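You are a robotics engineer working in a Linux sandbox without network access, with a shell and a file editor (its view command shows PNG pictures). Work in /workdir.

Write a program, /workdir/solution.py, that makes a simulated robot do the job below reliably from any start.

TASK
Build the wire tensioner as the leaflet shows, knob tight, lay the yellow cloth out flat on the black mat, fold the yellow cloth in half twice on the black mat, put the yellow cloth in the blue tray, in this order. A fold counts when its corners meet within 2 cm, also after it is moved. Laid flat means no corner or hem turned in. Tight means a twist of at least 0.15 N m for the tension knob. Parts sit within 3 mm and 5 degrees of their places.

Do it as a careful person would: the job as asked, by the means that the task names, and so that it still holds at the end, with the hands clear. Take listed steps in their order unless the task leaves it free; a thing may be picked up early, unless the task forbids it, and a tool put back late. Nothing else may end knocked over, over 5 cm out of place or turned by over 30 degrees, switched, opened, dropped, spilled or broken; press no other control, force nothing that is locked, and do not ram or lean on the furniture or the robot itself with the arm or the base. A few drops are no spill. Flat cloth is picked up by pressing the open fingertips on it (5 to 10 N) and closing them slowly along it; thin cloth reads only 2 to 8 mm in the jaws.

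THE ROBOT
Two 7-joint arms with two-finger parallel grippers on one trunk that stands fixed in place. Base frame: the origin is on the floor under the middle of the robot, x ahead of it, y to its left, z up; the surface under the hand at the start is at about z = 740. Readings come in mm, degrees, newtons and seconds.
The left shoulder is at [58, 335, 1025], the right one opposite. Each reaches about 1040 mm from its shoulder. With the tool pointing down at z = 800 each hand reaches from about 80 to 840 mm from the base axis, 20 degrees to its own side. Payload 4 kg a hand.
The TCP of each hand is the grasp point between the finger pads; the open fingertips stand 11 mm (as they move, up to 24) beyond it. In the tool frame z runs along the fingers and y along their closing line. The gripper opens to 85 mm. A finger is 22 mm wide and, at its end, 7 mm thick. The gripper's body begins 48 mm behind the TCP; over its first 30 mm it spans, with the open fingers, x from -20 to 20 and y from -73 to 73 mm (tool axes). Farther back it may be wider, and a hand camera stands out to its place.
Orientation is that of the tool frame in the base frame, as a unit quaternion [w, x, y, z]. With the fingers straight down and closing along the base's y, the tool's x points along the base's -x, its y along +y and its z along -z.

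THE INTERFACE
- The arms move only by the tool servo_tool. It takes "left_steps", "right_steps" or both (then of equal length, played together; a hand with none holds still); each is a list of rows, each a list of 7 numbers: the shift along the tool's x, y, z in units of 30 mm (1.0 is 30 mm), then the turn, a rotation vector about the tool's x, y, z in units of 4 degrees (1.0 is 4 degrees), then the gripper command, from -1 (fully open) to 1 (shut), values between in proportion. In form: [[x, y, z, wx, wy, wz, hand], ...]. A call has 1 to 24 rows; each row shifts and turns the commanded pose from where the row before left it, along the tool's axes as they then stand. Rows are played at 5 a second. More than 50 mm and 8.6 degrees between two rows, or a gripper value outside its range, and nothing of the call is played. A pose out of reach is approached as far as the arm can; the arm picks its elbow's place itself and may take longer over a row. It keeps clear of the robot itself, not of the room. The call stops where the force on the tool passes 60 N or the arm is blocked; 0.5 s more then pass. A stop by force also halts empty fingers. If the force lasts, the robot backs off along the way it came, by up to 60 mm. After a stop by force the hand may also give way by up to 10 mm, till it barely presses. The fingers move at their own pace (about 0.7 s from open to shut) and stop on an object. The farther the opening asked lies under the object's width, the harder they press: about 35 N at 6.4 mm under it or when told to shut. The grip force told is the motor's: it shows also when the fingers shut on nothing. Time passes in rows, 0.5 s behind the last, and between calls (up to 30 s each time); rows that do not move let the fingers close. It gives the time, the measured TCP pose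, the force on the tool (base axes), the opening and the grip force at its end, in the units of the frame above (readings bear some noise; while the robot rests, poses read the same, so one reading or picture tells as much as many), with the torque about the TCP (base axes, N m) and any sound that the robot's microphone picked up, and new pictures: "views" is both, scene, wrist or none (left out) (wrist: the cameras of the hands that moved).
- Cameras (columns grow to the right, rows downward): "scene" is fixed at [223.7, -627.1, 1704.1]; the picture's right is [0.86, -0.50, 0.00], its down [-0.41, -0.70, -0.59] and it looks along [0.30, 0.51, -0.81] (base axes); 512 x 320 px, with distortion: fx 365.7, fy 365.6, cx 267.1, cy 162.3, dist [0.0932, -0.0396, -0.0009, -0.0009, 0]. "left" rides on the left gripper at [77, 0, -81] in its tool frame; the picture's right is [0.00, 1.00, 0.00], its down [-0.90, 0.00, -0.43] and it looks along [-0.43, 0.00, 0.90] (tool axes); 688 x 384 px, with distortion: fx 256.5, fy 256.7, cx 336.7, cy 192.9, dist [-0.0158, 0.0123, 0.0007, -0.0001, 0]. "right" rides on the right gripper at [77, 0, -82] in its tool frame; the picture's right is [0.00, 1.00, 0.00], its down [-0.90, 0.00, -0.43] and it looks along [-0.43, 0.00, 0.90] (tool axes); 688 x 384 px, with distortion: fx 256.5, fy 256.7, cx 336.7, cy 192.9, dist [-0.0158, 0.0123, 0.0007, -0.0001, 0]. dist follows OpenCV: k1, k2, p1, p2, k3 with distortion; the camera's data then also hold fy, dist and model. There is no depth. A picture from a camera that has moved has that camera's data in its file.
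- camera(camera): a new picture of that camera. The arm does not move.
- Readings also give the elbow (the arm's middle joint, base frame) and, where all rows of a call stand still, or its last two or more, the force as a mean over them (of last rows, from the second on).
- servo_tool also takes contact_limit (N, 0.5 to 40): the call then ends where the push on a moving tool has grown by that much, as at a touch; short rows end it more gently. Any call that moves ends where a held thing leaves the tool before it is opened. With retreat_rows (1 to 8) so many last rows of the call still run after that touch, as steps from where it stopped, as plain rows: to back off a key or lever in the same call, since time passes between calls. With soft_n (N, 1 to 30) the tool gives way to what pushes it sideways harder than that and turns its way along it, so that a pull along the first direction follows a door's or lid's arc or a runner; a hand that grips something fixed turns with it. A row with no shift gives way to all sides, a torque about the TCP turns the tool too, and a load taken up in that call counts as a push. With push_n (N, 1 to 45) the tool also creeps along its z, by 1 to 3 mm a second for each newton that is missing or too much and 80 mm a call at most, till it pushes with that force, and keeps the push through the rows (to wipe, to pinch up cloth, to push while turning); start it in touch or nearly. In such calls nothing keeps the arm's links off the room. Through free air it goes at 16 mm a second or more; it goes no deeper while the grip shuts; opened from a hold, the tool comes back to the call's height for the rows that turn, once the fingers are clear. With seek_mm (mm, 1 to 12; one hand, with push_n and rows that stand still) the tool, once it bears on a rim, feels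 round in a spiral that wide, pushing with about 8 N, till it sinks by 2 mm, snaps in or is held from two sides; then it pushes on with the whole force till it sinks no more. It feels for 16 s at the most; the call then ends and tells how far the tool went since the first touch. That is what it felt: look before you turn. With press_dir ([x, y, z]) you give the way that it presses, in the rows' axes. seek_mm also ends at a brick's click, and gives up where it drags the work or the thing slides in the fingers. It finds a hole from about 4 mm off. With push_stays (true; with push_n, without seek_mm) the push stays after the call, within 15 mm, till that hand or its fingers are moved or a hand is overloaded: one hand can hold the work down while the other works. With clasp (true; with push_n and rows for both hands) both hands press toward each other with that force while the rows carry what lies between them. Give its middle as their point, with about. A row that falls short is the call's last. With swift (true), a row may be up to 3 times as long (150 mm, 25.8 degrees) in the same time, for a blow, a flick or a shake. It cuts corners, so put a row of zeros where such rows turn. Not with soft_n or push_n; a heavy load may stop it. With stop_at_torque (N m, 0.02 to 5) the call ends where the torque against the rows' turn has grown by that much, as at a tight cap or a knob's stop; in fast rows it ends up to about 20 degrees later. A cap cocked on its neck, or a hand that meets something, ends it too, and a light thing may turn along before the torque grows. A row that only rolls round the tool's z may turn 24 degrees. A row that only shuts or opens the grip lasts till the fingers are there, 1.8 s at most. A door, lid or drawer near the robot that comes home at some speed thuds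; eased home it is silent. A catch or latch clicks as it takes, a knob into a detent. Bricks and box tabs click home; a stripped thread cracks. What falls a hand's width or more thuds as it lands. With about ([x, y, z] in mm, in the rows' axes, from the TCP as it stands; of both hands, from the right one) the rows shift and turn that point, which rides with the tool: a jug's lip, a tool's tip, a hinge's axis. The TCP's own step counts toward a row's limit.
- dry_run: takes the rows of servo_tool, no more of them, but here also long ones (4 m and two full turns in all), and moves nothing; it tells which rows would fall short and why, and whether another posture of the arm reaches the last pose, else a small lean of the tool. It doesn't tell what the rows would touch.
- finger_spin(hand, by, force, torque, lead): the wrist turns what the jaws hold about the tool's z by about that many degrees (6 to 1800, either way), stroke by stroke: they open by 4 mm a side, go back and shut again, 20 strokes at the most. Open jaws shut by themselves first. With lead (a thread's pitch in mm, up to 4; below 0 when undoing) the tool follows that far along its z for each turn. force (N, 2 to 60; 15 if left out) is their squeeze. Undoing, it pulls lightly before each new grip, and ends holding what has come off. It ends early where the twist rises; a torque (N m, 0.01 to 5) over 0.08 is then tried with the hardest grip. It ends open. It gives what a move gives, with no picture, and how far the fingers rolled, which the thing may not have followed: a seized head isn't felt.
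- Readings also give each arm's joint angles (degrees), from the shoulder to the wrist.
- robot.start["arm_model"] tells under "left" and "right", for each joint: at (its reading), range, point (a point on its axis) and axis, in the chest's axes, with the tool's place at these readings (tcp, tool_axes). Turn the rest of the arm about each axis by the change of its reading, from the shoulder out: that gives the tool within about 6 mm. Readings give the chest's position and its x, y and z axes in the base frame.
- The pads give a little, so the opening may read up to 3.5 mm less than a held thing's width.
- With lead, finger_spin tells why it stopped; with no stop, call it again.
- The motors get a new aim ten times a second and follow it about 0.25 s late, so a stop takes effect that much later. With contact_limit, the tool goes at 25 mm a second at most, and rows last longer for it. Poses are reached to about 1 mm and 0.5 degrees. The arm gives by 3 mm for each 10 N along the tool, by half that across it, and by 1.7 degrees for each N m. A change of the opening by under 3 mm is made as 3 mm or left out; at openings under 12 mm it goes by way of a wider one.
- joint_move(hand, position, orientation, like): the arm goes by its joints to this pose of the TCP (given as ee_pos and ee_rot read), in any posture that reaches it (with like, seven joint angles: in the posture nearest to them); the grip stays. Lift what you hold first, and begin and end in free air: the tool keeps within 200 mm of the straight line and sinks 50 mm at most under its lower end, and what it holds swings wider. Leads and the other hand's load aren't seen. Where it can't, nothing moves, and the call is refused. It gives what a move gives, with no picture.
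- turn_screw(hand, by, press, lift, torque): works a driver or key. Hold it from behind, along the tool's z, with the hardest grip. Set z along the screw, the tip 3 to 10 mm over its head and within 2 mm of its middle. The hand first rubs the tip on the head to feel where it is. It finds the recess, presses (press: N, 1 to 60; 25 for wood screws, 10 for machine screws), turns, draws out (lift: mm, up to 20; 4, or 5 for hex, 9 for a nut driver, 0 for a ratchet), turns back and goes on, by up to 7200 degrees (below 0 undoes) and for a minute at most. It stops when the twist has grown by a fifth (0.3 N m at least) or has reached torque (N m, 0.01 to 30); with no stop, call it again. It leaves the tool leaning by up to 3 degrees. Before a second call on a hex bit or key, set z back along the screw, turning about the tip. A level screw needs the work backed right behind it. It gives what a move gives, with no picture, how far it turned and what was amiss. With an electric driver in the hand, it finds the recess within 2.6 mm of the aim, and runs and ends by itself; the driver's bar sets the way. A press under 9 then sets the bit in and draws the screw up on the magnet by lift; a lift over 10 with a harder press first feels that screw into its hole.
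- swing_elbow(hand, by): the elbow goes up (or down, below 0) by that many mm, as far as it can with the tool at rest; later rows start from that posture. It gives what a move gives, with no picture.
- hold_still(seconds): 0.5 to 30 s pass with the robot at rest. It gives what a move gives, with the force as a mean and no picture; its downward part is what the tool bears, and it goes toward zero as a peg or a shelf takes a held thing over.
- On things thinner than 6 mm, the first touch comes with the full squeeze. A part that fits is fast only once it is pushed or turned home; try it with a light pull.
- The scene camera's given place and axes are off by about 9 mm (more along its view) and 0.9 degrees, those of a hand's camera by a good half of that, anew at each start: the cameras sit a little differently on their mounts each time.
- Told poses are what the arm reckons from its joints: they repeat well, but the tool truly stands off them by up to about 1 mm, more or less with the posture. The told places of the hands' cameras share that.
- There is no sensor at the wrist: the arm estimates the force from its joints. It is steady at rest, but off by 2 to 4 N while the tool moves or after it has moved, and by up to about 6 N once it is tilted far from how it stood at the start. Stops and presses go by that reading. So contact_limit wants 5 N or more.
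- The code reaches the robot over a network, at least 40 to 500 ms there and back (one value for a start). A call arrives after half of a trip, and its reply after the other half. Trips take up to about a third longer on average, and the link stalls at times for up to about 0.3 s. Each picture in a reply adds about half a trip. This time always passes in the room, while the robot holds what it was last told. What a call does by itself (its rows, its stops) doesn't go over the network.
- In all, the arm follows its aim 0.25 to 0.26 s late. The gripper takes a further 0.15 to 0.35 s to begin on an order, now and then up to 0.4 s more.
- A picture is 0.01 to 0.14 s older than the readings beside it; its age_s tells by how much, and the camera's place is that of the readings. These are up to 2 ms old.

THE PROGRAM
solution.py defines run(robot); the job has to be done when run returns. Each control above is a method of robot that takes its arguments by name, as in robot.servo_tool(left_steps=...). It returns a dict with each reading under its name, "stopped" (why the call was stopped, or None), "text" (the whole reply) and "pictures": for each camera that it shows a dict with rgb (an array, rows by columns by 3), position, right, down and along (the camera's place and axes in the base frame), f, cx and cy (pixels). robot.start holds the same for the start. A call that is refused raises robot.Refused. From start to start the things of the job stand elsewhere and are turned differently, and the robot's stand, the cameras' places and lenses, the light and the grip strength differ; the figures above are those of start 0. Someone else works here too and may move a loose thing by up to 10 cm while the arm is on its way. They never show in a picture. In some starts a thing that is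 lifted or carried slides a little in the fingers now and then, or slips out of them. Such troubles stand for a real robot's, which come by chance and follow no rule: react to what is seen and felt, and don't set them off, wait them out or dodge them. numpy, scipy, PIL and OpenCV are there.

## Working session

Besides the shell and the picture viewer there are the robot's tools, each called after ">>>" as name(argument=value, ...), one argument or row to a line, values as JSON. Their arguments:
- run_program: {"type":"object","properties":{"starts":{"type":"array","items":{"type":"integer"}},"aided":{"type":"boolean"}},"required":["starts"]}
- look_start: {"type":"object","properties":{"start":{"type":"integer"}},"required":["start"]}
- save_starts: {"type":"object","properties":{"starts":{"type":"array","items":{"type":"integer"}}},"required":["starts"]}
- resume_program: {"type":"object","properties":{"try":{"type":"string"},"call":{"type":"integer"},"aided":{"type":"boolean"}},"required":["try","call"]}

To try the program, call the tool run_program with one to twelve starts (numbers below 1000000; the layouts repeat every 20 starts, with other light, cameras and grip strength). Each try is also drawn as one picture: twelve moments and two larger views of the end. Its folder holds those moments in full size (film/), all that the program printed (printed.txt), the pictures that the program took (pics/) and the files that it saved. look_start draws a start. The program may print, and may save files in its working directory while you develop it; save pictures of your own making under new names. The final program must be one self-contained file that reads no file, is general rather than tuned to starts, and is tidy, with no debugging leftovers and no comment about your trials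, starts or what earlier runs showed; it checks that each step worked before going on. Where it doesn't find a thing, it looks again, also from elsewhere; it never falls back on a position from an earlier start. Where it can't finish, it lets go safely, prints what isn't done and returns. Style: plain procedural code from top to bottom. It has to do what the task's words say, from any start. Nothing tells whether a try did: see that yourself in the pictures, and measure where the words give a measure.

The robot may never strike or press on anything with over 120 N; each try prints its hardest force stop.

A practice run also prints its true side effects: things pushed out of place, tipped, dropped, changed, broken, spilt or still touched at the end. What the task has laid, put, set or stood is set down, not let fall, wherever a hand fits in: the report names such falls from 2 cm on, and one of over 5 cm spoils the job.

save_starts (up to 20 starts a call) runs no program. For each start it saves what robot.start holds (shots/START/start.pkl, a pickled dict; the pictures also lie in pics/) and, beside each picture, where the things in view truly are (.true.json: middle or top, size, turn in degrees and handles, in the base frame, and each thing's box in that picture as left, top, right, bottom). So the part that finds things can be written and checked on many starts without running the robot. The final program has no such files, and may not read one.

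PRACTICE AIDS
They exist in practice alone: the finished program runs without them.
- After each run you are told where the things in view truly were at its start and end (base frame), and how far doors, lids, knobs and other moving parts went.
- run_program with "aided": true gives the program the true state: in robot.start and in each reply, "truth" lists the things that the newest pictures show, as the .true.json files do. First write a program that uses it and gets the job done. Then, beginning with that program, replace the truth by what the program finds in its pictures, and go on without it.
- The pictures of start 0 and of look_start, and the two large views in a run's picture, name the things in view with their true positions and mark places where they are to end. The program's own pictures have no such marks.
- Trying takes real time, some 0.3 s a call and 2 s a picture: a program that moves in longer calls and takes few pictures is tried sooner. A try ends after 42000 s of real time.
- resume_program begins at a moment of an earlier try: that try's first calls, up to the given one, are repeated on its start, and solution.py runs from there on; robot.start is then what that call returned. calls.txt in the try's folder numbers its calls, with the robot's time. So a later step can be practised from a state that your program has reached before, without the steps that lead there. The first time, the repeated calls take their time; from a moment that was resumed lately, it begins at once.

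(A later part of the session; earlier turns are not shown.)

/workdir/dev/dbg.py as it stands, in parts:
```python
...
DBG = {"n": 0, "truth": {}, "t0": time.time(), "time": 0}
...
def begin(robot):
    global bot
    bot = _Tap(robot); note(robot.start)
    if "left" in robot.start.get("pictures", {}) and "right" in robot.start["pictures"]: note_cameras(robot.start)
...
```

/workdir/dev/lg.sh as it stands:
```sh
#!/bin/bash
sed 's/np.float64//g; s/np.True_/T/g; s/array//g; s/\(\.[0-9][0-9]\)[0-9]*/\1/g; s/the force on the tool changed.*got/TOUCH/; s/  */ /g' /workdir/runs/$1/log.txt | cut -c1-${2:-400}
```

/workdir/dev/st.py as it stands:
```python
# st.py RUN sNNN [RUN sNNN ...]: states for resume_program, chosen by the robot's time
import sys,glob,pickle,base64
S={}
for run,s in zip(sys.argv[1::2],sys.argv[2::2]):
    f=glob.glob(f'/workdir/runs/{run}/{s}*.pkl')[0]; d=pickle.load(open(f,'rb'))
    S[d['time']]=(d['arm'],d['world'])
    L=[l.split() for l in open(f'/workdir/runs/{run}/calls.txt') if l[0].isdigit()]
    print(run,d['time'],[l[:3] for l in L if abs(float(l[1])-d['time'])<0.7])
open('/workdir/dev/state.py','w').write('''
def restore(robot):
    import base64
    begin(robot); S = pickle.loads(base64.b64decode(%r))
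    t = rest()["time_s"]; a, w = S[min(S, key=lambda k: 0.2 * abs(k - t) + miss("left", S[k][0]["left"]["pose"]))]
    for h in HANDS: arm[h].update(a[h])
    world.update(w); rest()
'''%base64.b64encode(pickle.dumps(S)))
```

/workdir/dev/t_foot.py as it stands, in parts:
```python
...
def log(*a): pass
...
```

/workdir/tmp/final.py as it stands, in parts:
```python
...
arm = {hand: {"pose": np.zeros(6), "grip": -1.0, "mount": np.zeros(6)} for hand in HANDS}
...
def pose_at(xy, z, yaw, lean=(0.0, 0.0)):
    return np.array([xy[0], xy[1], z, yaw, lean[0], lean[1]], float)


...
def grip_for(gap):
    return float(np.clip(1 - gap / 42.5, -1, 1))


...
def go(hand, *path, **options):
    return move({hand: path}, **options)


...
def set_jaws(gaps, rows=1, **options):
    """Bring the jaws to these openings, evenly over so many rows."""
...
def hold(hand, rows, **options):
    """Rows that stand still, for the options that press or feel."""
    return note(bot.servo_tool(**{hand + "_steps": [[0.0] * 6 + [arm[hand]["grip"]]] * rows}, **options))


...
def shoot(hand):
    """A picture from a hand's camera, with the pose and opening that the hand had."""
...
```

```bash
cd /workdir/dev; ./lg.sh 110_start116 200 | head -90; grep -h "gripped felt" ../runs/1{0,1}*_start*/log.txt | awk '{print $5,$6}' | head -0; for r in 106 107 108 109 110; do for d in ../runs/${r}_start*; do [ -f $d/log.txt ] && echo -n "$(basename $d): " && grep -h "gripped felt\|gripped buffer" $d/log.txt | sed 's/.*gripped //' | awk '{printf "%s %s/%s; ", $1,$3,$4}' && echo; done; done
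```

```text
[34|26|s8] mount left [-4.01, 3.61, 3.53, 0.16, -0.16, 0.11] 0.20
[57|44|s14] mount right [-0.72, -6.11, 3.44, -0.36, 0.13, -0.22] 0.16
[57|44|s14] mat {'middle': ([445., -0.]), 'sides': ([416., 438.]), 'yaw': 0.0} 741.8
[72|61|s18] search [('buffer sleeve', [576.0, -332.0], (0.93)), ('felt pad', [276.0, -416.0], (0.91)), ('pressure disc', [490.0, -250.0], (0.91)), ('felt pad', [445.0, -385.0], (0.9)), ('pressure disc
[76|64|s19] stud [ 289.6 -239.9] [ 289.4 -240.6 763. ] 0.90 [ 289.4 -242.6 844. ] 0.76 2.0
[82|68|s21] rim pressure disc [ 489.8 -249.5 747.8] 0.93
[85|70|s21] gripped pressure disc 37.2 41.6 [-0.2 -0.5 0.3 -0.1 0. -0.3] [ 0.6 -0.7 0.2]
[85|71|s22] in hand [ 0.2 -0. 16.9] [ 0. -0. 0.] 1.35 37.2
[91|76|s23] stud [ 290. -240.1] [ 289.8 -240.7 763. ] 0.89 [ 289.8 -242.6 844. ] 0.66 2.0
[94|79|s24] in hand [ 0.2 -0. 16.9] [ 0. -0. 0.] 1.34 37.2
[94|79|s24] in place 4345 0
[99|84|s24] enter False 9.22 [ 0.5 -0.7 -1.1]
[102|88|s24] down 69.64 81.0 [ 1.8 0.1 -0.6]
[106|91|s25] rim pressure disc [ 289.5 -240.3 771.1] 0.69
[111|95|s27] rim felt pad [ 275.6 -415.5 749.8] 0.90
[115|97|s27] gripped felt pad 28.1 1.3 [-0.2 0.1 0.9 -0.2 0.1 -0.1] [ 1.1 -1.2 0. ]
[115|98|s28] in hand [ 0.1 0. 15.9] [0. 0. 0.] 1.20 28.1
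[124|104|s30] rim felt pad [ 276.2 -415.5 749.8] 0.88
[127|106|s30] gripped felt pad 25.6 33.4 [ 1. 0.6 0.2 -0.4 0. -0.1] [ 0.7 -0.1 0.9]
[127|106|s31] in hand [-1.1 0. 15.2] [-0.1 0.5 0. ] 1.07 25.6
[137|113|s32] gripped felt pad 26.8 33.4 [ 0.2 0. 0.6 0.2 0. -0.1] [-0.6 -0.2 -0.5]
[137|113|s33] in hand [-0.2 -0. 15.6] [-0.6 0.4 0. ] 1.13 26.8
[146|119|s34] gripped felt pad 26.8 0.1 [-0.6 -0.3 -0.2 -0.2 -0.1 -0. ] [ 0.5 -0. 0.1]
[146|120|s35] in hand [ 0.6 -0. 14.8] [-1. -0.2 0. ] 0.38 26.8
[157|127|s37] gripped felt pad 28.8 7.1 [-0.5 0.7 0.5 0.2 -0.1 -0.1] [-0.3 -0.3 1.1]
[157|128|s38] in hand [ 0.3 0. 15.5] [0.4 0.6 0. ] 1.20 28.8
[166|138|s38] SET ASIDE felt pad
[171|141|s40] rim felt pad [445.5 -60.4 751.8] 0.85
[175|144|s40] !! stopped in row 1 (right hand): the held thing left the tool; the commanded pose is now the measured one
[175|144|s40] gripped felt pad 30.0 12.3 [ 0. -0.3 -0.7 0.1 -0. 0.1] [ 0.2 -1.2 -0.1]
[175|145|s41] in hand [ 0.1 -0. 14.3] [ 0. -0. 0.] 1.20 30.0
[177|146|s41] !! stopped in row 2 (right hand): the held thing left the tool; the commanded pose is now the measured one
[182|150|s43] rim felt pad [445.7 -60.7 751.8] 0.86
[187|153|s43] !! stopped in row 1 (right hand): the held thing left the tool; the commanded pose is now the measured one
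[187|153|s43] gripped felt pad 31.6 0.1 [ 0.2 -0.3 0.3 -0. 0. -0. ] [0.6 0.1 0.1]
[187|153|s44] in hand [-0.1 -0. 15.3] [-0. 0. 0.] 1.30 31.6
[197|161|s45] gripped felt pad 28.8 6.9 [-0.1 -0.7 0.8 -0. 0. -0. ] [ 0.8 -0.3 0.8]
[197|161|s46] in hand [ 0.2 -0. 15.8] [0.5 0.1 0. ] 1.23 28.8
[204|169|s46] SET ASIDE felt pad
[208|172|s48] rim felt pad [445.9 -60.6 751.8] 0.89
[212|175|s48] !! stopped in row 1 (right hand): the held thing left the tool; the commanded pose is now the measured one
[212|175|s48] gripped felt pad 30.8 10.7 [ 0.2 -1.2 -0.4 -0. 0.2 0.2] [-0.8 -1.3 0.3]
[212|175|s49] in hand [ 0.1 -0. 14.6] [0. 0. 0.] 1.17 30.8
[214|177|s49] !! stopped in row 2 (right hand): the held thing left the tool; the commanded pose is now the measured one
[219|180|s51] rim felt pad [445.1 -61.5 751.8] 0.84
[222|182|s51] gripped felt pad 25.2 32.1 [ 0.3 0.6 1.4 -0. 0.2 -0.2] [ 1.5 -0.1 -0.3]
[222|183|s52] in hand [-0.5 0. 16.4] [-0. 0. 0.] 1.07 25.2
[234|191|s53] !! stopped in row 1 (right hand): the held thing left the tool; the commanded pose is now the measured one
[234|191|s53] gripped felt pad 34.8 1.4 [ 0. -0.2 0.7 -0. 0.3 -0.3] [ 0.6 -0.9 -0.4]
[234|191|s54] in hand [-0.1 -0. 15.7] [-0.5 -0.1 0. ] 1.25 34.8
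[243|199|s55] gripped felt pad 24.8 30.3 [ 0.7 0.2 0.9 -0. 0.2 0. ] [-0.5 -0.3 -0.7]
[243|199|s56] in hand [-0.7 0. 15.9] [0. 0. 0.] 1.10 24.8
[254|207|s57] gripped felt pad 24.8 31.0 [ 0.1 0.2 0.4 -0. 0.1 -0.1] [ 0.4 -0.6 0.3]
[254|207|s58] in hand [-0.2 0. 15.4] [0. 0. 0.] 1.10 24.8
[265|215|s59] gripped felt pad 25.6 33.8 [ 1.2 0.2 1. 0.1 -0.2 0.1] [-0.6 -0.6 1.7]
[265|215|s60] in hand [-1.2 -0. 16. ] [0.4 0.6 0. ] 1.08 25.6
[274|222|s61] gripped felt pad 24.8 31.2 [ 0.7 -0.4 2. -0. 0.1 -0.3] [0.5 0.3 1.3]
[274|223|s62] in hand [-0.7 -0. 17. ] [-0.6 0.4 0. ] 1.07 24.8
[286|230|s63] gripped felt pad 24.8 30.6 [ 0.1 -0.7 0.4 -0. -0.3 0.3] [ 1.5 0.7 -0.1]
[286|231|s64] in hand [ 0.1 -0. 15.4] [-0.6 0.4 0. ] 1.10 24.8
[289|233|s64] TROUBLE the felt pad could not be found and picked up
[294|236|s64] posture right [ -70.3 52. -115.2 98.7 47. 103.3 47.5] [ 378.6 -431.7 1058.7 -89.8 0.5 -0.2]
[299|238|s64] DONE ['build the tensioner', 'lay the cloth out flat', 'fold the cloth twice', 'put the cloth in the tray']
106_start104: 
107_start102: 
107_start104: 
107_start106: 
107_start109: 
107_start81: 
107_start86: 
107_start93: 
107_start97: 
109_start104: 
110_start112: felt 29.2/7.1; felt 29.6/7.6; buffer 20.4/11.4; 
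110_start113: felt 29.2/8.4; felt 29.2/7.9; buffer 20.0/15.7; 
110_start114: felt 28.8/6.9; felt 29.6/7.9; buffer 20.4/14.2; 
110_start115: felt 29.0/7.7; felt 29.0/7.7; buffer 20.3/12.7; 
110_start116: felt 28.1/1.3; felt 25.6/33.4; felt 26.8/33.4; felt 26.8/0.1; felt 28.8/7.1; felt 30.0/12.3; felt 31.6/0.1; felt 28.8/6.9; felt 30.8/10.7; felt 25.2/32.1; felt 34.8/1.4; felt 24.8/30.3; felt 24.8/31.0; felt 25.6/33.8; felt 24.8/31.2; felt 24.8/30.6; 
110_start117: felt 29.6/7.7; felt 29.3/8.7; buffer 20.1/10.4; 
110_start118: felt 29.9/6.9; felt 29.6/6.4; buffer 20.7/10.5; 
110_start119: felt 29.2/6.1; felt 29.2/6.6; buffer 20.3/14.1; 
110_start120: felt 28.7/6.2; felt 25.2/33.3; felt 28.4/6.3; buffer 20.1/17.2; 
110_start121: felt 29.2/6.4; felt 29.2/6.0; buffer 20.2/10.4; 
110_start122: felt 28.8/6.8; felt 29.6/6.3; buffer 20.8/11.6; 
110_start123: felt 29.6/7.0; felt 29.6/6.3; buffer 20.4/12.5; 
```

```bash
cd /workdir/dev; sed -n 1,5p ../runs/110_start116/calls.txt | cut -c1-400; grep -n "" ../runs/110_start116/calls.txt | sed -n 85,135p | cut -c1-260; cat dbg.py | head -70
```

```text
1 3.2 s joint_move
2 5.9 s joint_move
3 8.8 s servo_tool
4 8.9 s camera
5 10.7 s servo_tool
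85:85 130.1 s servo_tool
86:86 131.2 s servo_tool
87:87 131.4 s camera
88:88 133.5 s servo_tool
89:89 135.0 s servo_tool
90:90 136.6 s servo_tool
91:91 136.9 s camera
92:92 138.0 s servo_tool
93:93 139.6 s servo_tool
94:94 140.7 s servo_tool
95:95 140.9 s camera
96:96 142.9 s servo_tool
97:97 144.5 s servo_tool
98:98 145.8 s servo_tool
99:99 146.0 s camera
100:100 147.4 s servo_tool
101:101 148.9 s servo_tool
102:102 150.0 s servo_tool
103:103 150.2 s camera
104:104 151.6 s servo_tool
105:105 151.8 s camera
106:106 153.8 s servo_tool
107:107 155.3 s servo_tool
108:108 156.8 s servo_tool
109:109 157.0 s camera
110:110 157.9 s servo_tool
111:111 159.2 s servo_tool
112:112 162.9 s servo_tool
113:113 164.8 s servo_tool
114:114 166.3 s servo_tool
115:115 168.9 s servo_tool
116:116 169.1 s camera
117:117 171.1 s servo_tool
118:118 171.3 s camera
119:119 172.9 s servo_tool
120:120 175.3 s servo_tool
121:121 175.5 s camera
122:122 176.7 s servo_tool
123:123 178.2 s servo_tool
124:124 179.4 s servo_tool
125:125 179.5 s camera
126:126 181.6 s servo_tool
127:127 182.5 s servo_tool
128:128 182.7 s camera
129:129 184.3 s servo_tool
130:130 186.7 s servo_tool
131:131 186.9 s camera
132:132 188.3 s servo_tool
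133:133 189.7 s servo_tool
134:134 190.8 s servo_tool
135:135 191.0 s camera


# ---------------------------------------------------------------- dev only
import pickle, time
np.set_printoptions(precision=1, suppress=True, linewidth=200)
DBG = {"n": 0, "truth": {}, "t0": time.time(), "time": 0}
_note = note
def note(reply):
    DBG["time"] = reply.get("time_s", DBG["time"]); DBG["reply"] = reply
    odd = [k + ":" + str(v) for k, v in reply.items() if "sound" in k or "hear" in k]
    if reply.get("stopped") and "torque grew" not in reply["stopped"] and "force on the tool changed" not in reply["stopped"]: odd.append(reply["stopped"])
    if odd: log("!!", *odd)
    return _note(reply)
def truth_of(reply):
    t = reply.get("truth") or []
    if isinstance(t, dict): t = t["things"]
    T = {}
    for x in t: T.setdefault(x["name"], []).append(x)
    DBG["truth"].update(T)
    return T
_shoot = shoot
class _Tap:
    def __init__(s, r): s.r = r; s.Refused = r.Refused; s.start = r.start
    def __getattr__(s, k): return getattr(s.r, k)
    def camera(s, camera):
        DBG["cam"] = s.r.camera(camera=camera); return DBG["cam"]
def begin(robot):
    global bot
    bot = _Tap(robot); note(robot.start)
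    if "left" in robot.start.get("pictures", {}) and "right" in robot.start["pictures"]: note_cameras(robot.start)
def shoot(hand, tag=""):
    picture = _shoot(hand); reply = DBG["cam"]
    import inspect
    DBG["n"] += 1
    name = "s%03d_%s_%s" % (DBG["n"], hand[0], tag or inspect.stack()[1].function)
    T = truth_of(reply)
    meta = {k: v for k, v in picture.items() if k != "rgb"}
    pickle.dump({"pic": meta, "truth": T, "arm": arm, "world": world, "time": DBG["time"]}, open(name + ".pkl", "wb"))
    cv2.imwrite(name + ".png", picture["rgb"][..., ::-1])
    return picture
def log(*a):
    with open("log.txt", "a") as f: print("[%.0f|%.0f|s%d]" % (DBG["time"], time.time() - DBG["t0"], DBG["n"]), *a, file=f)
def tcloth():
    c = DBG["truth"].get("yellow cloth", [None])[0]
    return c and (np.array(c["own_corners"]), c["lies_open"], c["top_z"])
```

```bash
cd /workdir/dev; cat full.py; ls ../runs/110_start116 | head -80 | tr '\n' ' '
```

```text
# full.py RUN cols scale names...: whole pictures
exec(open('/workdir/dev/off.py').read())
ims=[]; sc=float(sys.argv[3])
for run in sys.argv[1].split(','):
  for f in sorted(glob.glob(f'/workdir/runs/{run}/s[0-9]*.png')):
    if any(o in os.path.basename(f) for o in sys.argv[4:]):
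        im=cv2.resize(cv2.imread(f),None,fx=sc,fy=sc,interpolation=cv2.INTER_CUBIC if sc>1 else cv2.INTER_AREA); cv2.putText(im,run[:3]+run[9:]+' '+os.path.basename(f)[:-4],(3,14),0,0.5,(0,255,255),1); ims.append(im)
mont(ims,'/workdir/tmp/m.png',int(sys.argv[2]))
calls.txt film film.png log.txt pics printed.txt s001_l_look_for_mat.pkl s001_l_look_for_mat.png s002_l_look_for_mat.pkl s002_l_look_for_mat.png s003_l_calibrate.pkl s003_l_calibrate.png s004_l_calibrate.pkl s004_l_calibrate.png s005_l_calibrate.pkl s005_l_calibrate.png s006_l_calibrate.pkl s006_l_calibrate.png s007_l_calibrate.pkl s007_l_calibrate.png s008_l_calibrate.pkl s008_l_calibrate.png s009_r_calibrate.pkl s009_r_calibrate.png s010_r_calibrate.pkl s010_r_calibrate.png s011_r_calibrate.pkl s011_r_calibrate.png s012_r_calibrate.pkl s012_r_calibrate.png s013_r_calibrate.pkl s013_r_calibrate.png s014_r_calibrate.pkl s014_r_calibrate.png s015_r_search_table.pkl s015_r_search_table.png s016_r_search_table.pkl s016_r_search_table.png s017_r_search_table.pkl s017_r_search_table.png s018_r_search_table.pkl s018_r_search_table.png s019_r_locate_stud.pkl s019_r_locate_stud.png s020_r_inspect_part.pkl s020_r_inspect_part.png s021_r_take_part.pkl s021_r_take_part.png s022_r_take_part.pkl s022_r_take_part.png s023_r_locate_stud.pkl s023_r_locate_stud.png s024_r_bring_over_stud.pkl s024_r_bring_over_stud.png s025_r_on_stack.pkl s025_r_on_stack.png s026_r_inspect_part.pkl s026_r_inspect_part.png s027_r_take_part.pkl s027_r_take_part.png s028_r_take_part.pkl s028_r_take_part.png s029_r_inspect_part.pkl s029_r_inspect_part.png s030_r_take_part.pkl s030_r_take_part.png s031_r_take_part.pkl s031_r_take_part.png s032_r_inspect_part.pkl s032_r_inspect_part.png s033_r_take_part.pkl s033_r_take_part.png s034_r_inspect_part.pkl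 s034_r_inspect_part.png s035_r_take_part.pkl s035_r_take_part.png s036_r_inspect_part.pkl s036_r_inspect_part.png s037_r_inspect_part.pkl s037_r_inspect_part.png 
```

```bash
cd /workdir/dev; python3 full.py 110_start116 2 1.0 s027 s028 s031 s035 s038 s044; sed -n 1,200p ../runs/110_start116/calls.txt | sed -n 66,84p
```

```text
66 105.9 s camera
67 108.1 s servo_tool
68 108.3 s camera
69 111.1 s servo_tool
70 111.3 s camera
71 112.9 s servo_tool
72 115.1 s servo_tool
73 115.3 s camera
74 116.6 s servo_tool
75 118.5 s servo_tool
76 119.6 s servo_tool
77 119.8 s camera
78 122.6 s servo_tool
79 123.5 s servo_tool
80 123.7 s camera
81 125.3 s servo_tool
82 126.9 s servo_tool
83 127.1 s camera
84 128.5 s servo_tool
```

View /workdir/tmp/m.png

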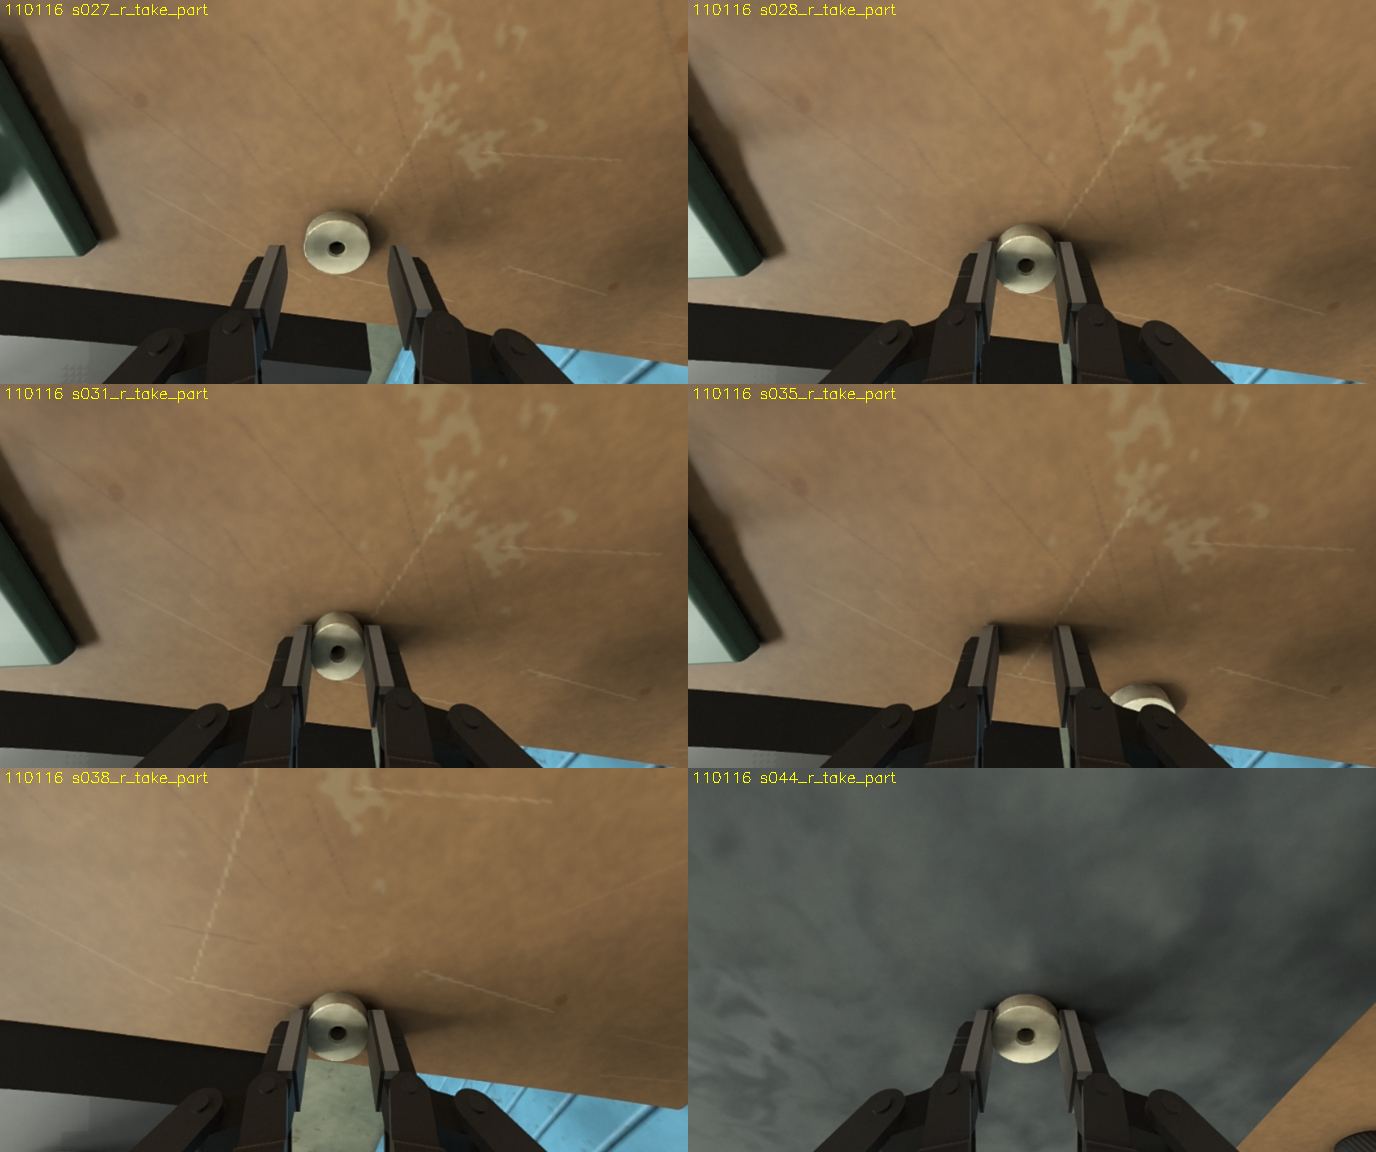

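```bash
cd /workdir; cat runs/110_start116/printed.txt | tail -5; for d in runs/0[6-9]*_start* runs/10*_start*; do [ -f $d/log.txt ] && grep -q "gripped felt" $d/log.txt && grep -h "gripped felt\|gripped buffer" $d/log.txt | sed 's/.*gripped //' | awk -v d=$(basename $d) '{print d, $1,$3,$4}'; done > tmp/felt.txt; python3 - <<'E'
import numpy as np, collections
R=[l.split() for l in open('/workdir/tmp/felt.txt')]
for k in ('felt','buffer'):
    A=[(r[0],float(r[2]),float(r[3])) for r in R if r[1]==k]
    print(k,len(A), np.percentile([a[1] for a in A],[0,5,50,95,100]), np.percentile([a[2] for a in A],[0,5,50,95,100]))
    lo,hi=(27.9,30.6) if k=='felt' else (19.5,21.3)
    print([a for a in A if not lo<a[1]<hi or (k=='felt' and not 4<a[2]<12)])
E
```

```text
Not done: build the tensioner, lay the cloth out flat, fold the cloth twice, put the cloth in the tray (the felt pad could not be found and picked up).
felt 137 [24.8  25.5  29.1  29.74 30.8 ] [ 3.8   5.18  7.3  23.06 31.6 ]
[('076_start73', 30.8, 4.3), ('076_start73', 26.0, 31.6), ('076_start73', 24.8, 27.3), ('076_start73', 27.6, 4.0), ('076_start73', 26.8, 17.9), ('076_start73', 24.8, 27.5), ('076_start73', 24.8, 26.9), ('076_start73', 26.0, 29.4), ('105_start103', 28.5, 12.2), ('105_start104', 25.2, 22.1), ('105_start104', 25.2, 21.2), ('105_start104', 25.2, 20.8), ('105_start104', 25.5, 22.9), ('105_start104', 25.5, 22.0), ('105_start104', 26.0, 24.9), ('105_start104', 27.7, 14.7), ('105_start104', 27.2, 18.2), ('105_start104', 27.7, 10.4), ('105_start104', 26.0, 23.7), ('105_start107', 27.6, 11.4), ('105_start108', 28.8, 3.8)]
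buffer 47 [19.9  19.93 20.4  21.04 21.2 ] [ 7.4   7.81 11.8  14.97 16.9 ]
[]
```

```bash
cd /workdir/dev; cat go.sh mk.sh; cat c47.py | head -30; python3 st.py 110_start116 s027; cat > c49.py <<'E'


def run(robot):
    begin(robot); restore(robot)
    arm["right"]["grip"] = grip_for(50)
    base = arm["right"]["pose"].copy()
    def series(n=4):
        out = []
        for _ in range(n):
            r = hold("right", 1); out.append((arm["right"]["gap"], arm["right"]["squeeze"]))
        return out
    for target, rows in [(27, 1), (30, 1), (29, 1), (27, 8), (0, 1), (22, 1), (24, 8), (0, 12), (29, 8), (27, 1), (0, 1)]:
        set_jaws({"right": target}, rows)
        first = (arm["right"]["gap"], arm["right"]["squeeze"])
        s = series()
        go("right", pose_at(base, base[2] + 12, base[3]), step=12, within=8)
        up = (arm["right"]["gap"], arm["right"]["squeeze"])
        shoot("right")
        log("try", target, rows, first, s, "up", up, [np.round(t["middle"] if "middle" in t else t["top"], 1) for t in DBG["truth"].get("felt pad", [])])
        go("right", base, step=6, within=1)
        set_jaws({"right": 50})
E
./go.sh c49.py 'V=0'
```

```text
#!/bin/bash
# go.sh cN.py 'python line'
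cd /workdir/dev; echo "$2" > v.py; ./mk.sh cl.py state.py $1 v.py
#!/bin/bash
cd /workdir/dev; cat p[0-9]*.py dbg.py "$@" > ../solution.py; python3 -m py_compile ../solution.py; date
def run(robot):
    restore(robot)
    outline = look_at_mat(); tlog("VIEW")
    for ear in ears_of(outline, 9.5): bend_back(*ear, True)
    outline = look_at_mat(); tlog("VIEW"); ears_of(outline, 9.5)
110_start116 111.1 [['69', '111.1', 's'], ['70', '111.3', 's']]
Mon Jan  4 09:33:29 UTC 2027
```

>>> resume_program(
  try="110_start116",
  call=71,
  aided=true,
)

```text
start 116: the program crashed; ended at 123 s after 9 calls; force stops 0; side effects: tn felt1 is still touched; picture: runs/111_start116/film.png
truly, at the start (base frame, mm): tensioner foot middle [290.0, -242.0, 793.0], turned -170.0 degrees; pressure disc middle [613.0, -270.0, 744.0], turned 158.0 degrees; felt pad middle [445.0, -384.0, 745.0], turned -32.0 degrees; felt pad middle [276.0, -416.0, 745.0], turned 69.0 degrees; pressure disc middle [490.0, -249.0, 744.0], turned 120.0 degrees; buffer sleeve middle [577.0, -331.0, 751.0], turned 101.0 degrees; thrust collar middle [549.0, -277.0, 744.0], turned -5.0 degrees; tension knob middle [386.0, -297.0, 748.0], turned 92.0 degrees; yellow cloth middle [632.0, 363.0, 760.0], its own corners [[704.0, 399.0, 781.0], [615.0, 470.0, 745.0], [536.0, 339.0, 776.0], [630.0, 269.0, 745.0]], 25% lying open; black mat top [445.0, 0.0, 742.0], turned -90.0 degrees; tray top [358.0, 389.0, 744.0], turned -95.0 degrees; blue tray middle [358.0, 389.0, 752.0], turned -95.0 degrees; white tub middle [631.0, 364.0, 760.0], turned -122.0 degrees
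truly, at the end (base frame, mm): tensioner foot middle [290.0, -242.0, 793.0], turned -170.0 degrees; pressure disc middle [613.0, -270.0, 744.0], turned 158.0 degrees; felt pad middle [445.0, -384.0, 745.0], turned -32.0 degrees; felt pad middle [276.0, -415.0, 756.0], turned 69.0 degrees; pressure disc middle [290.0, -241.0, 767.0], turned 112.0 degrees; buffer sleeve middle [577.0, -331.0, 751.0], turned 101.0 degrees; thrust collar middle [549.0, -277.0, 744.0], turned -5.0 degrees; tension knob middle [386.0, -297.0, 748.0], turned 92.0 degrees; yellow cloth middle [632.0, 363.0, 760.0], its own corners [[704.0, 399.0, 781.0], [615.0, 470.0, 745.0], [536.0, 339.0, 776.0], [630.0, 269.0, 745.0]], 25% lying open; black mat top [445.0, 0.0, 742.0], turned -90.0 degrees; tray top [358.0, 389.0, 744.0], turned -95.0 degrees; blue tray middle [358.0, 389.0, 752.0], turned -95.0 degrees; white tub middle [631.0, 364.0, 760.0], turned -122.0 degrees
Traceback (most recent call last):
  File "solution.py", line 2459, in run
    log("try", target, rows, first, s, "up", up, [np.round(t["middle"] if "middle" in t else t["top"], 1) for t in DBG["truth"].get("felt pad", [])])
                                                                                             ~^^^^^^^
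KeyError: 'top'
```

```bash
cd /workdir/dev; sed -i 's/, \[np.round(t\["middle"\].*$/)/' c49.py; ./go.sh c49.py 'V=0'
```

```text
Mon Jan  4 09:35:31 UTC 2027
```

>>> resume_program(
  try="110_start116",
  call=71,
  aided=true,
)

```text
start 116: the program ran to its end; ended at 249 s after 118 calls; force stops 2, the hardest at 65 N; side effects: none; picture: runs/112_start116/film.png
truly, at the start (base frame, mm): tensioner foot middle [290.0, -242.0, 793.0], turned -170.0 degrees; pressure disc middle [613.0, -270.0, 744.0], turned 158.0 degrees; felt pad middle [445.0, -384.0, 745.0], turned -32.0 degrees; felt pad middle [276.0, -416.0, 745.0], turned 69.0 degrees; pressure disc middle [490.0, -249.0, 744.0], turned 120.0 degrees; buffer sleeve middle [577.0, -331.0, 751.0], turned 101.0 degrees; thrust collar middle [549.0, -277.0, 744.0], turned -5.0 degrees; tension knob middle [386.0, -297.0, 748.0], turned 92.0 degrees; yellow cloth middle [632.0, 363.0, 760.0], its own corners [[704.0, 399.0, 781.0], [615.0, 470.0, 745.0], [536.0, 339.0, 776.0], [630.0, 269.0, 745.0]], 25% lying open; black mat top [445.0, 0.0, 742.0], turned -90.0 degrees; tray top [358.0, 389.0, 744.0], turned -95.0 degrees; blue tray middle [358.0, 389.0, 752.0], turned -95.0 degrees; white tub middle [631.0, 364.0, 760.0], turned -122.0 degrees
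truly, at the end (base frame, mm): tensioner foot middle [290.0, -242.0, 793.0], turned -170.0 degrees; pressure disc middle [613.0, -270.0, 744.0], turned 158.0 degrees; felt pad middle [445.0, -384.0, 745.0], turned -32.0 degrees; felt pad middle [276.0, -412.0, 745.0], turned 68.0 degrees; pressure disc middle [290.0, -241.0, 767.0], turned 112.0 degrees; buffer sleeve middle [577.0, -331.0, 751.0], turned 101.0 degrees; thrust collar middle [549.0, -277.0, 744.0], turned -5.0 degrees; yellow cloth middle [632.0, 363.0, 760.0], its own corners [[704.0, 399.0, 781.0], [615.0, 470.0, 745.0], [536.0, 339.0, 776.0], [630.0, 269.0, 745.0]], 25% lying open; black mat top [445.0, 0.0, 742.0], turned -90.0 degrees; tray top [358.0, 389.0, 744.0], turned -95.0 degrees; blue tray middle [358.0, 389.0, 752.0], turned -95.0 degrees; white tub middle [631.0, 364.0, 760.0], turned -122.0 degrees
```

```bash
cd /workdir/dev; cat ../runs/112_start116/log.txt | cut -c1-220
```

```text
[119|4|s0] !! stopped in row 1 (right hand): the held thing left the tool; the commanded pose is now the measured one
[123|8|s1] try 27 1 (28.4, 15.0) [(30.4, 14.4), (28.8, 9.6), (28.8, 9.4), (28.8, 10.0)] up (28.8, 9.4)
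[128|13|s1] !! stopped in row 1 (right hand): the held thing left the tool; the commanded pose is now the measured one
[133|18|s2] try 30 1 (33.5, 0.9) [(31.2, 4.0), (31.2, 3.8), (31.2, 4.0), (31.2, 3.9)] up (31.2, 4.1)
[142|27|s3] try 29 1 (30.4, 5.5) [(30.4, 5.0), (30.4, 5.5), (30.4, 5.3), (30.4, 5.4)] up (30.4, 5.6)
[151|38|s3] !! stopped in row 1 (right hand): the held thing left the tool; the commanded pose is now the measured one
[156|43|s4] try 27 8 (26.4, 37.5) [(28.8, 16.4), (25.6, 30.6), (28.8, 9.5), (28.8, 10.2)] up (28.8, 9.6)
[166|53|s5] try 0 1 (25.2, 42.1) [(25.2, 42.0), (25.2, 41.3), (25.2, 41.8), (25.2, 41.7)] up (25.2, 42.0)
[179|66|s6] try 22 1 (26.0, 22.4) [(26.4, 24.2), (26.4, 23.8), (26.4, 24.6), (26.4, 24.5)] up (26.4, 24.1)
[193|81|s7] try 24 8 (27.2, 17.4) [(27.2, 17.3), (27.2, 17.6), (27.2, 17.6), (27.2, 17.7)] up (27.2, 18.0)
[208|98|s8] try 0 12 (25.2, 39.8) [(25.2, 39.0), (25.2, 39.3), (25.2, 38.8), (25.2, 39.2)] up (25.2, 39.0)
[215|104|s8] !! stopped in row 1 (right hand): the held thing left the tool; the commanded pose is now the measured one
[217|105|s8] !! stopped in row 1 (right hand): the held thing left the tool; the commanded pose is now the measured one
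[219|107|s8] !! stopped in row 1 (right hand): the held thing left the tool; the commanded pose is now the measured one
[220|109|s8] !! stopped in row 1 (right hand): the held thing left the tool; the commanded pose is now the measured one
[220|109|s9] try 29 8 (27.2, 31.4) [(32.5, 2.0), (32.5, 1.7), (27.6, 32.5), (32.0, 14.6)] up (28.8, 0.1)
[226|115|s9] !! stopped in row 1 (right hand): the force on the tool passed its limit at 65 N (the readings are from after the stop); the commanded pose is now the measured one
[234|124|s10] try 27 1 (26.8, 0.2) [(26.8, 0.0), (26.8, 0.0), (26.8, 0.0), (26.8, 0.1)] up (26.8, 0.6)
[238|129|s10] !! stopped in row 1 (right hand): the force on the tool passed its limit at 61 N (the readings are from after the stop); the commanded pose is now the measured one
[246|138|s11] try 0 1 (0.0, 32.0) [(0.0, 32.4), (0.0, 32.0), (0.0, 31.9), (0.0, 32.4)] up (0.0, 31.8)
[248|140|s11] !! stopped in row 1 (right hand): the held thing left the tool; the commanded pose is now the measured one
```

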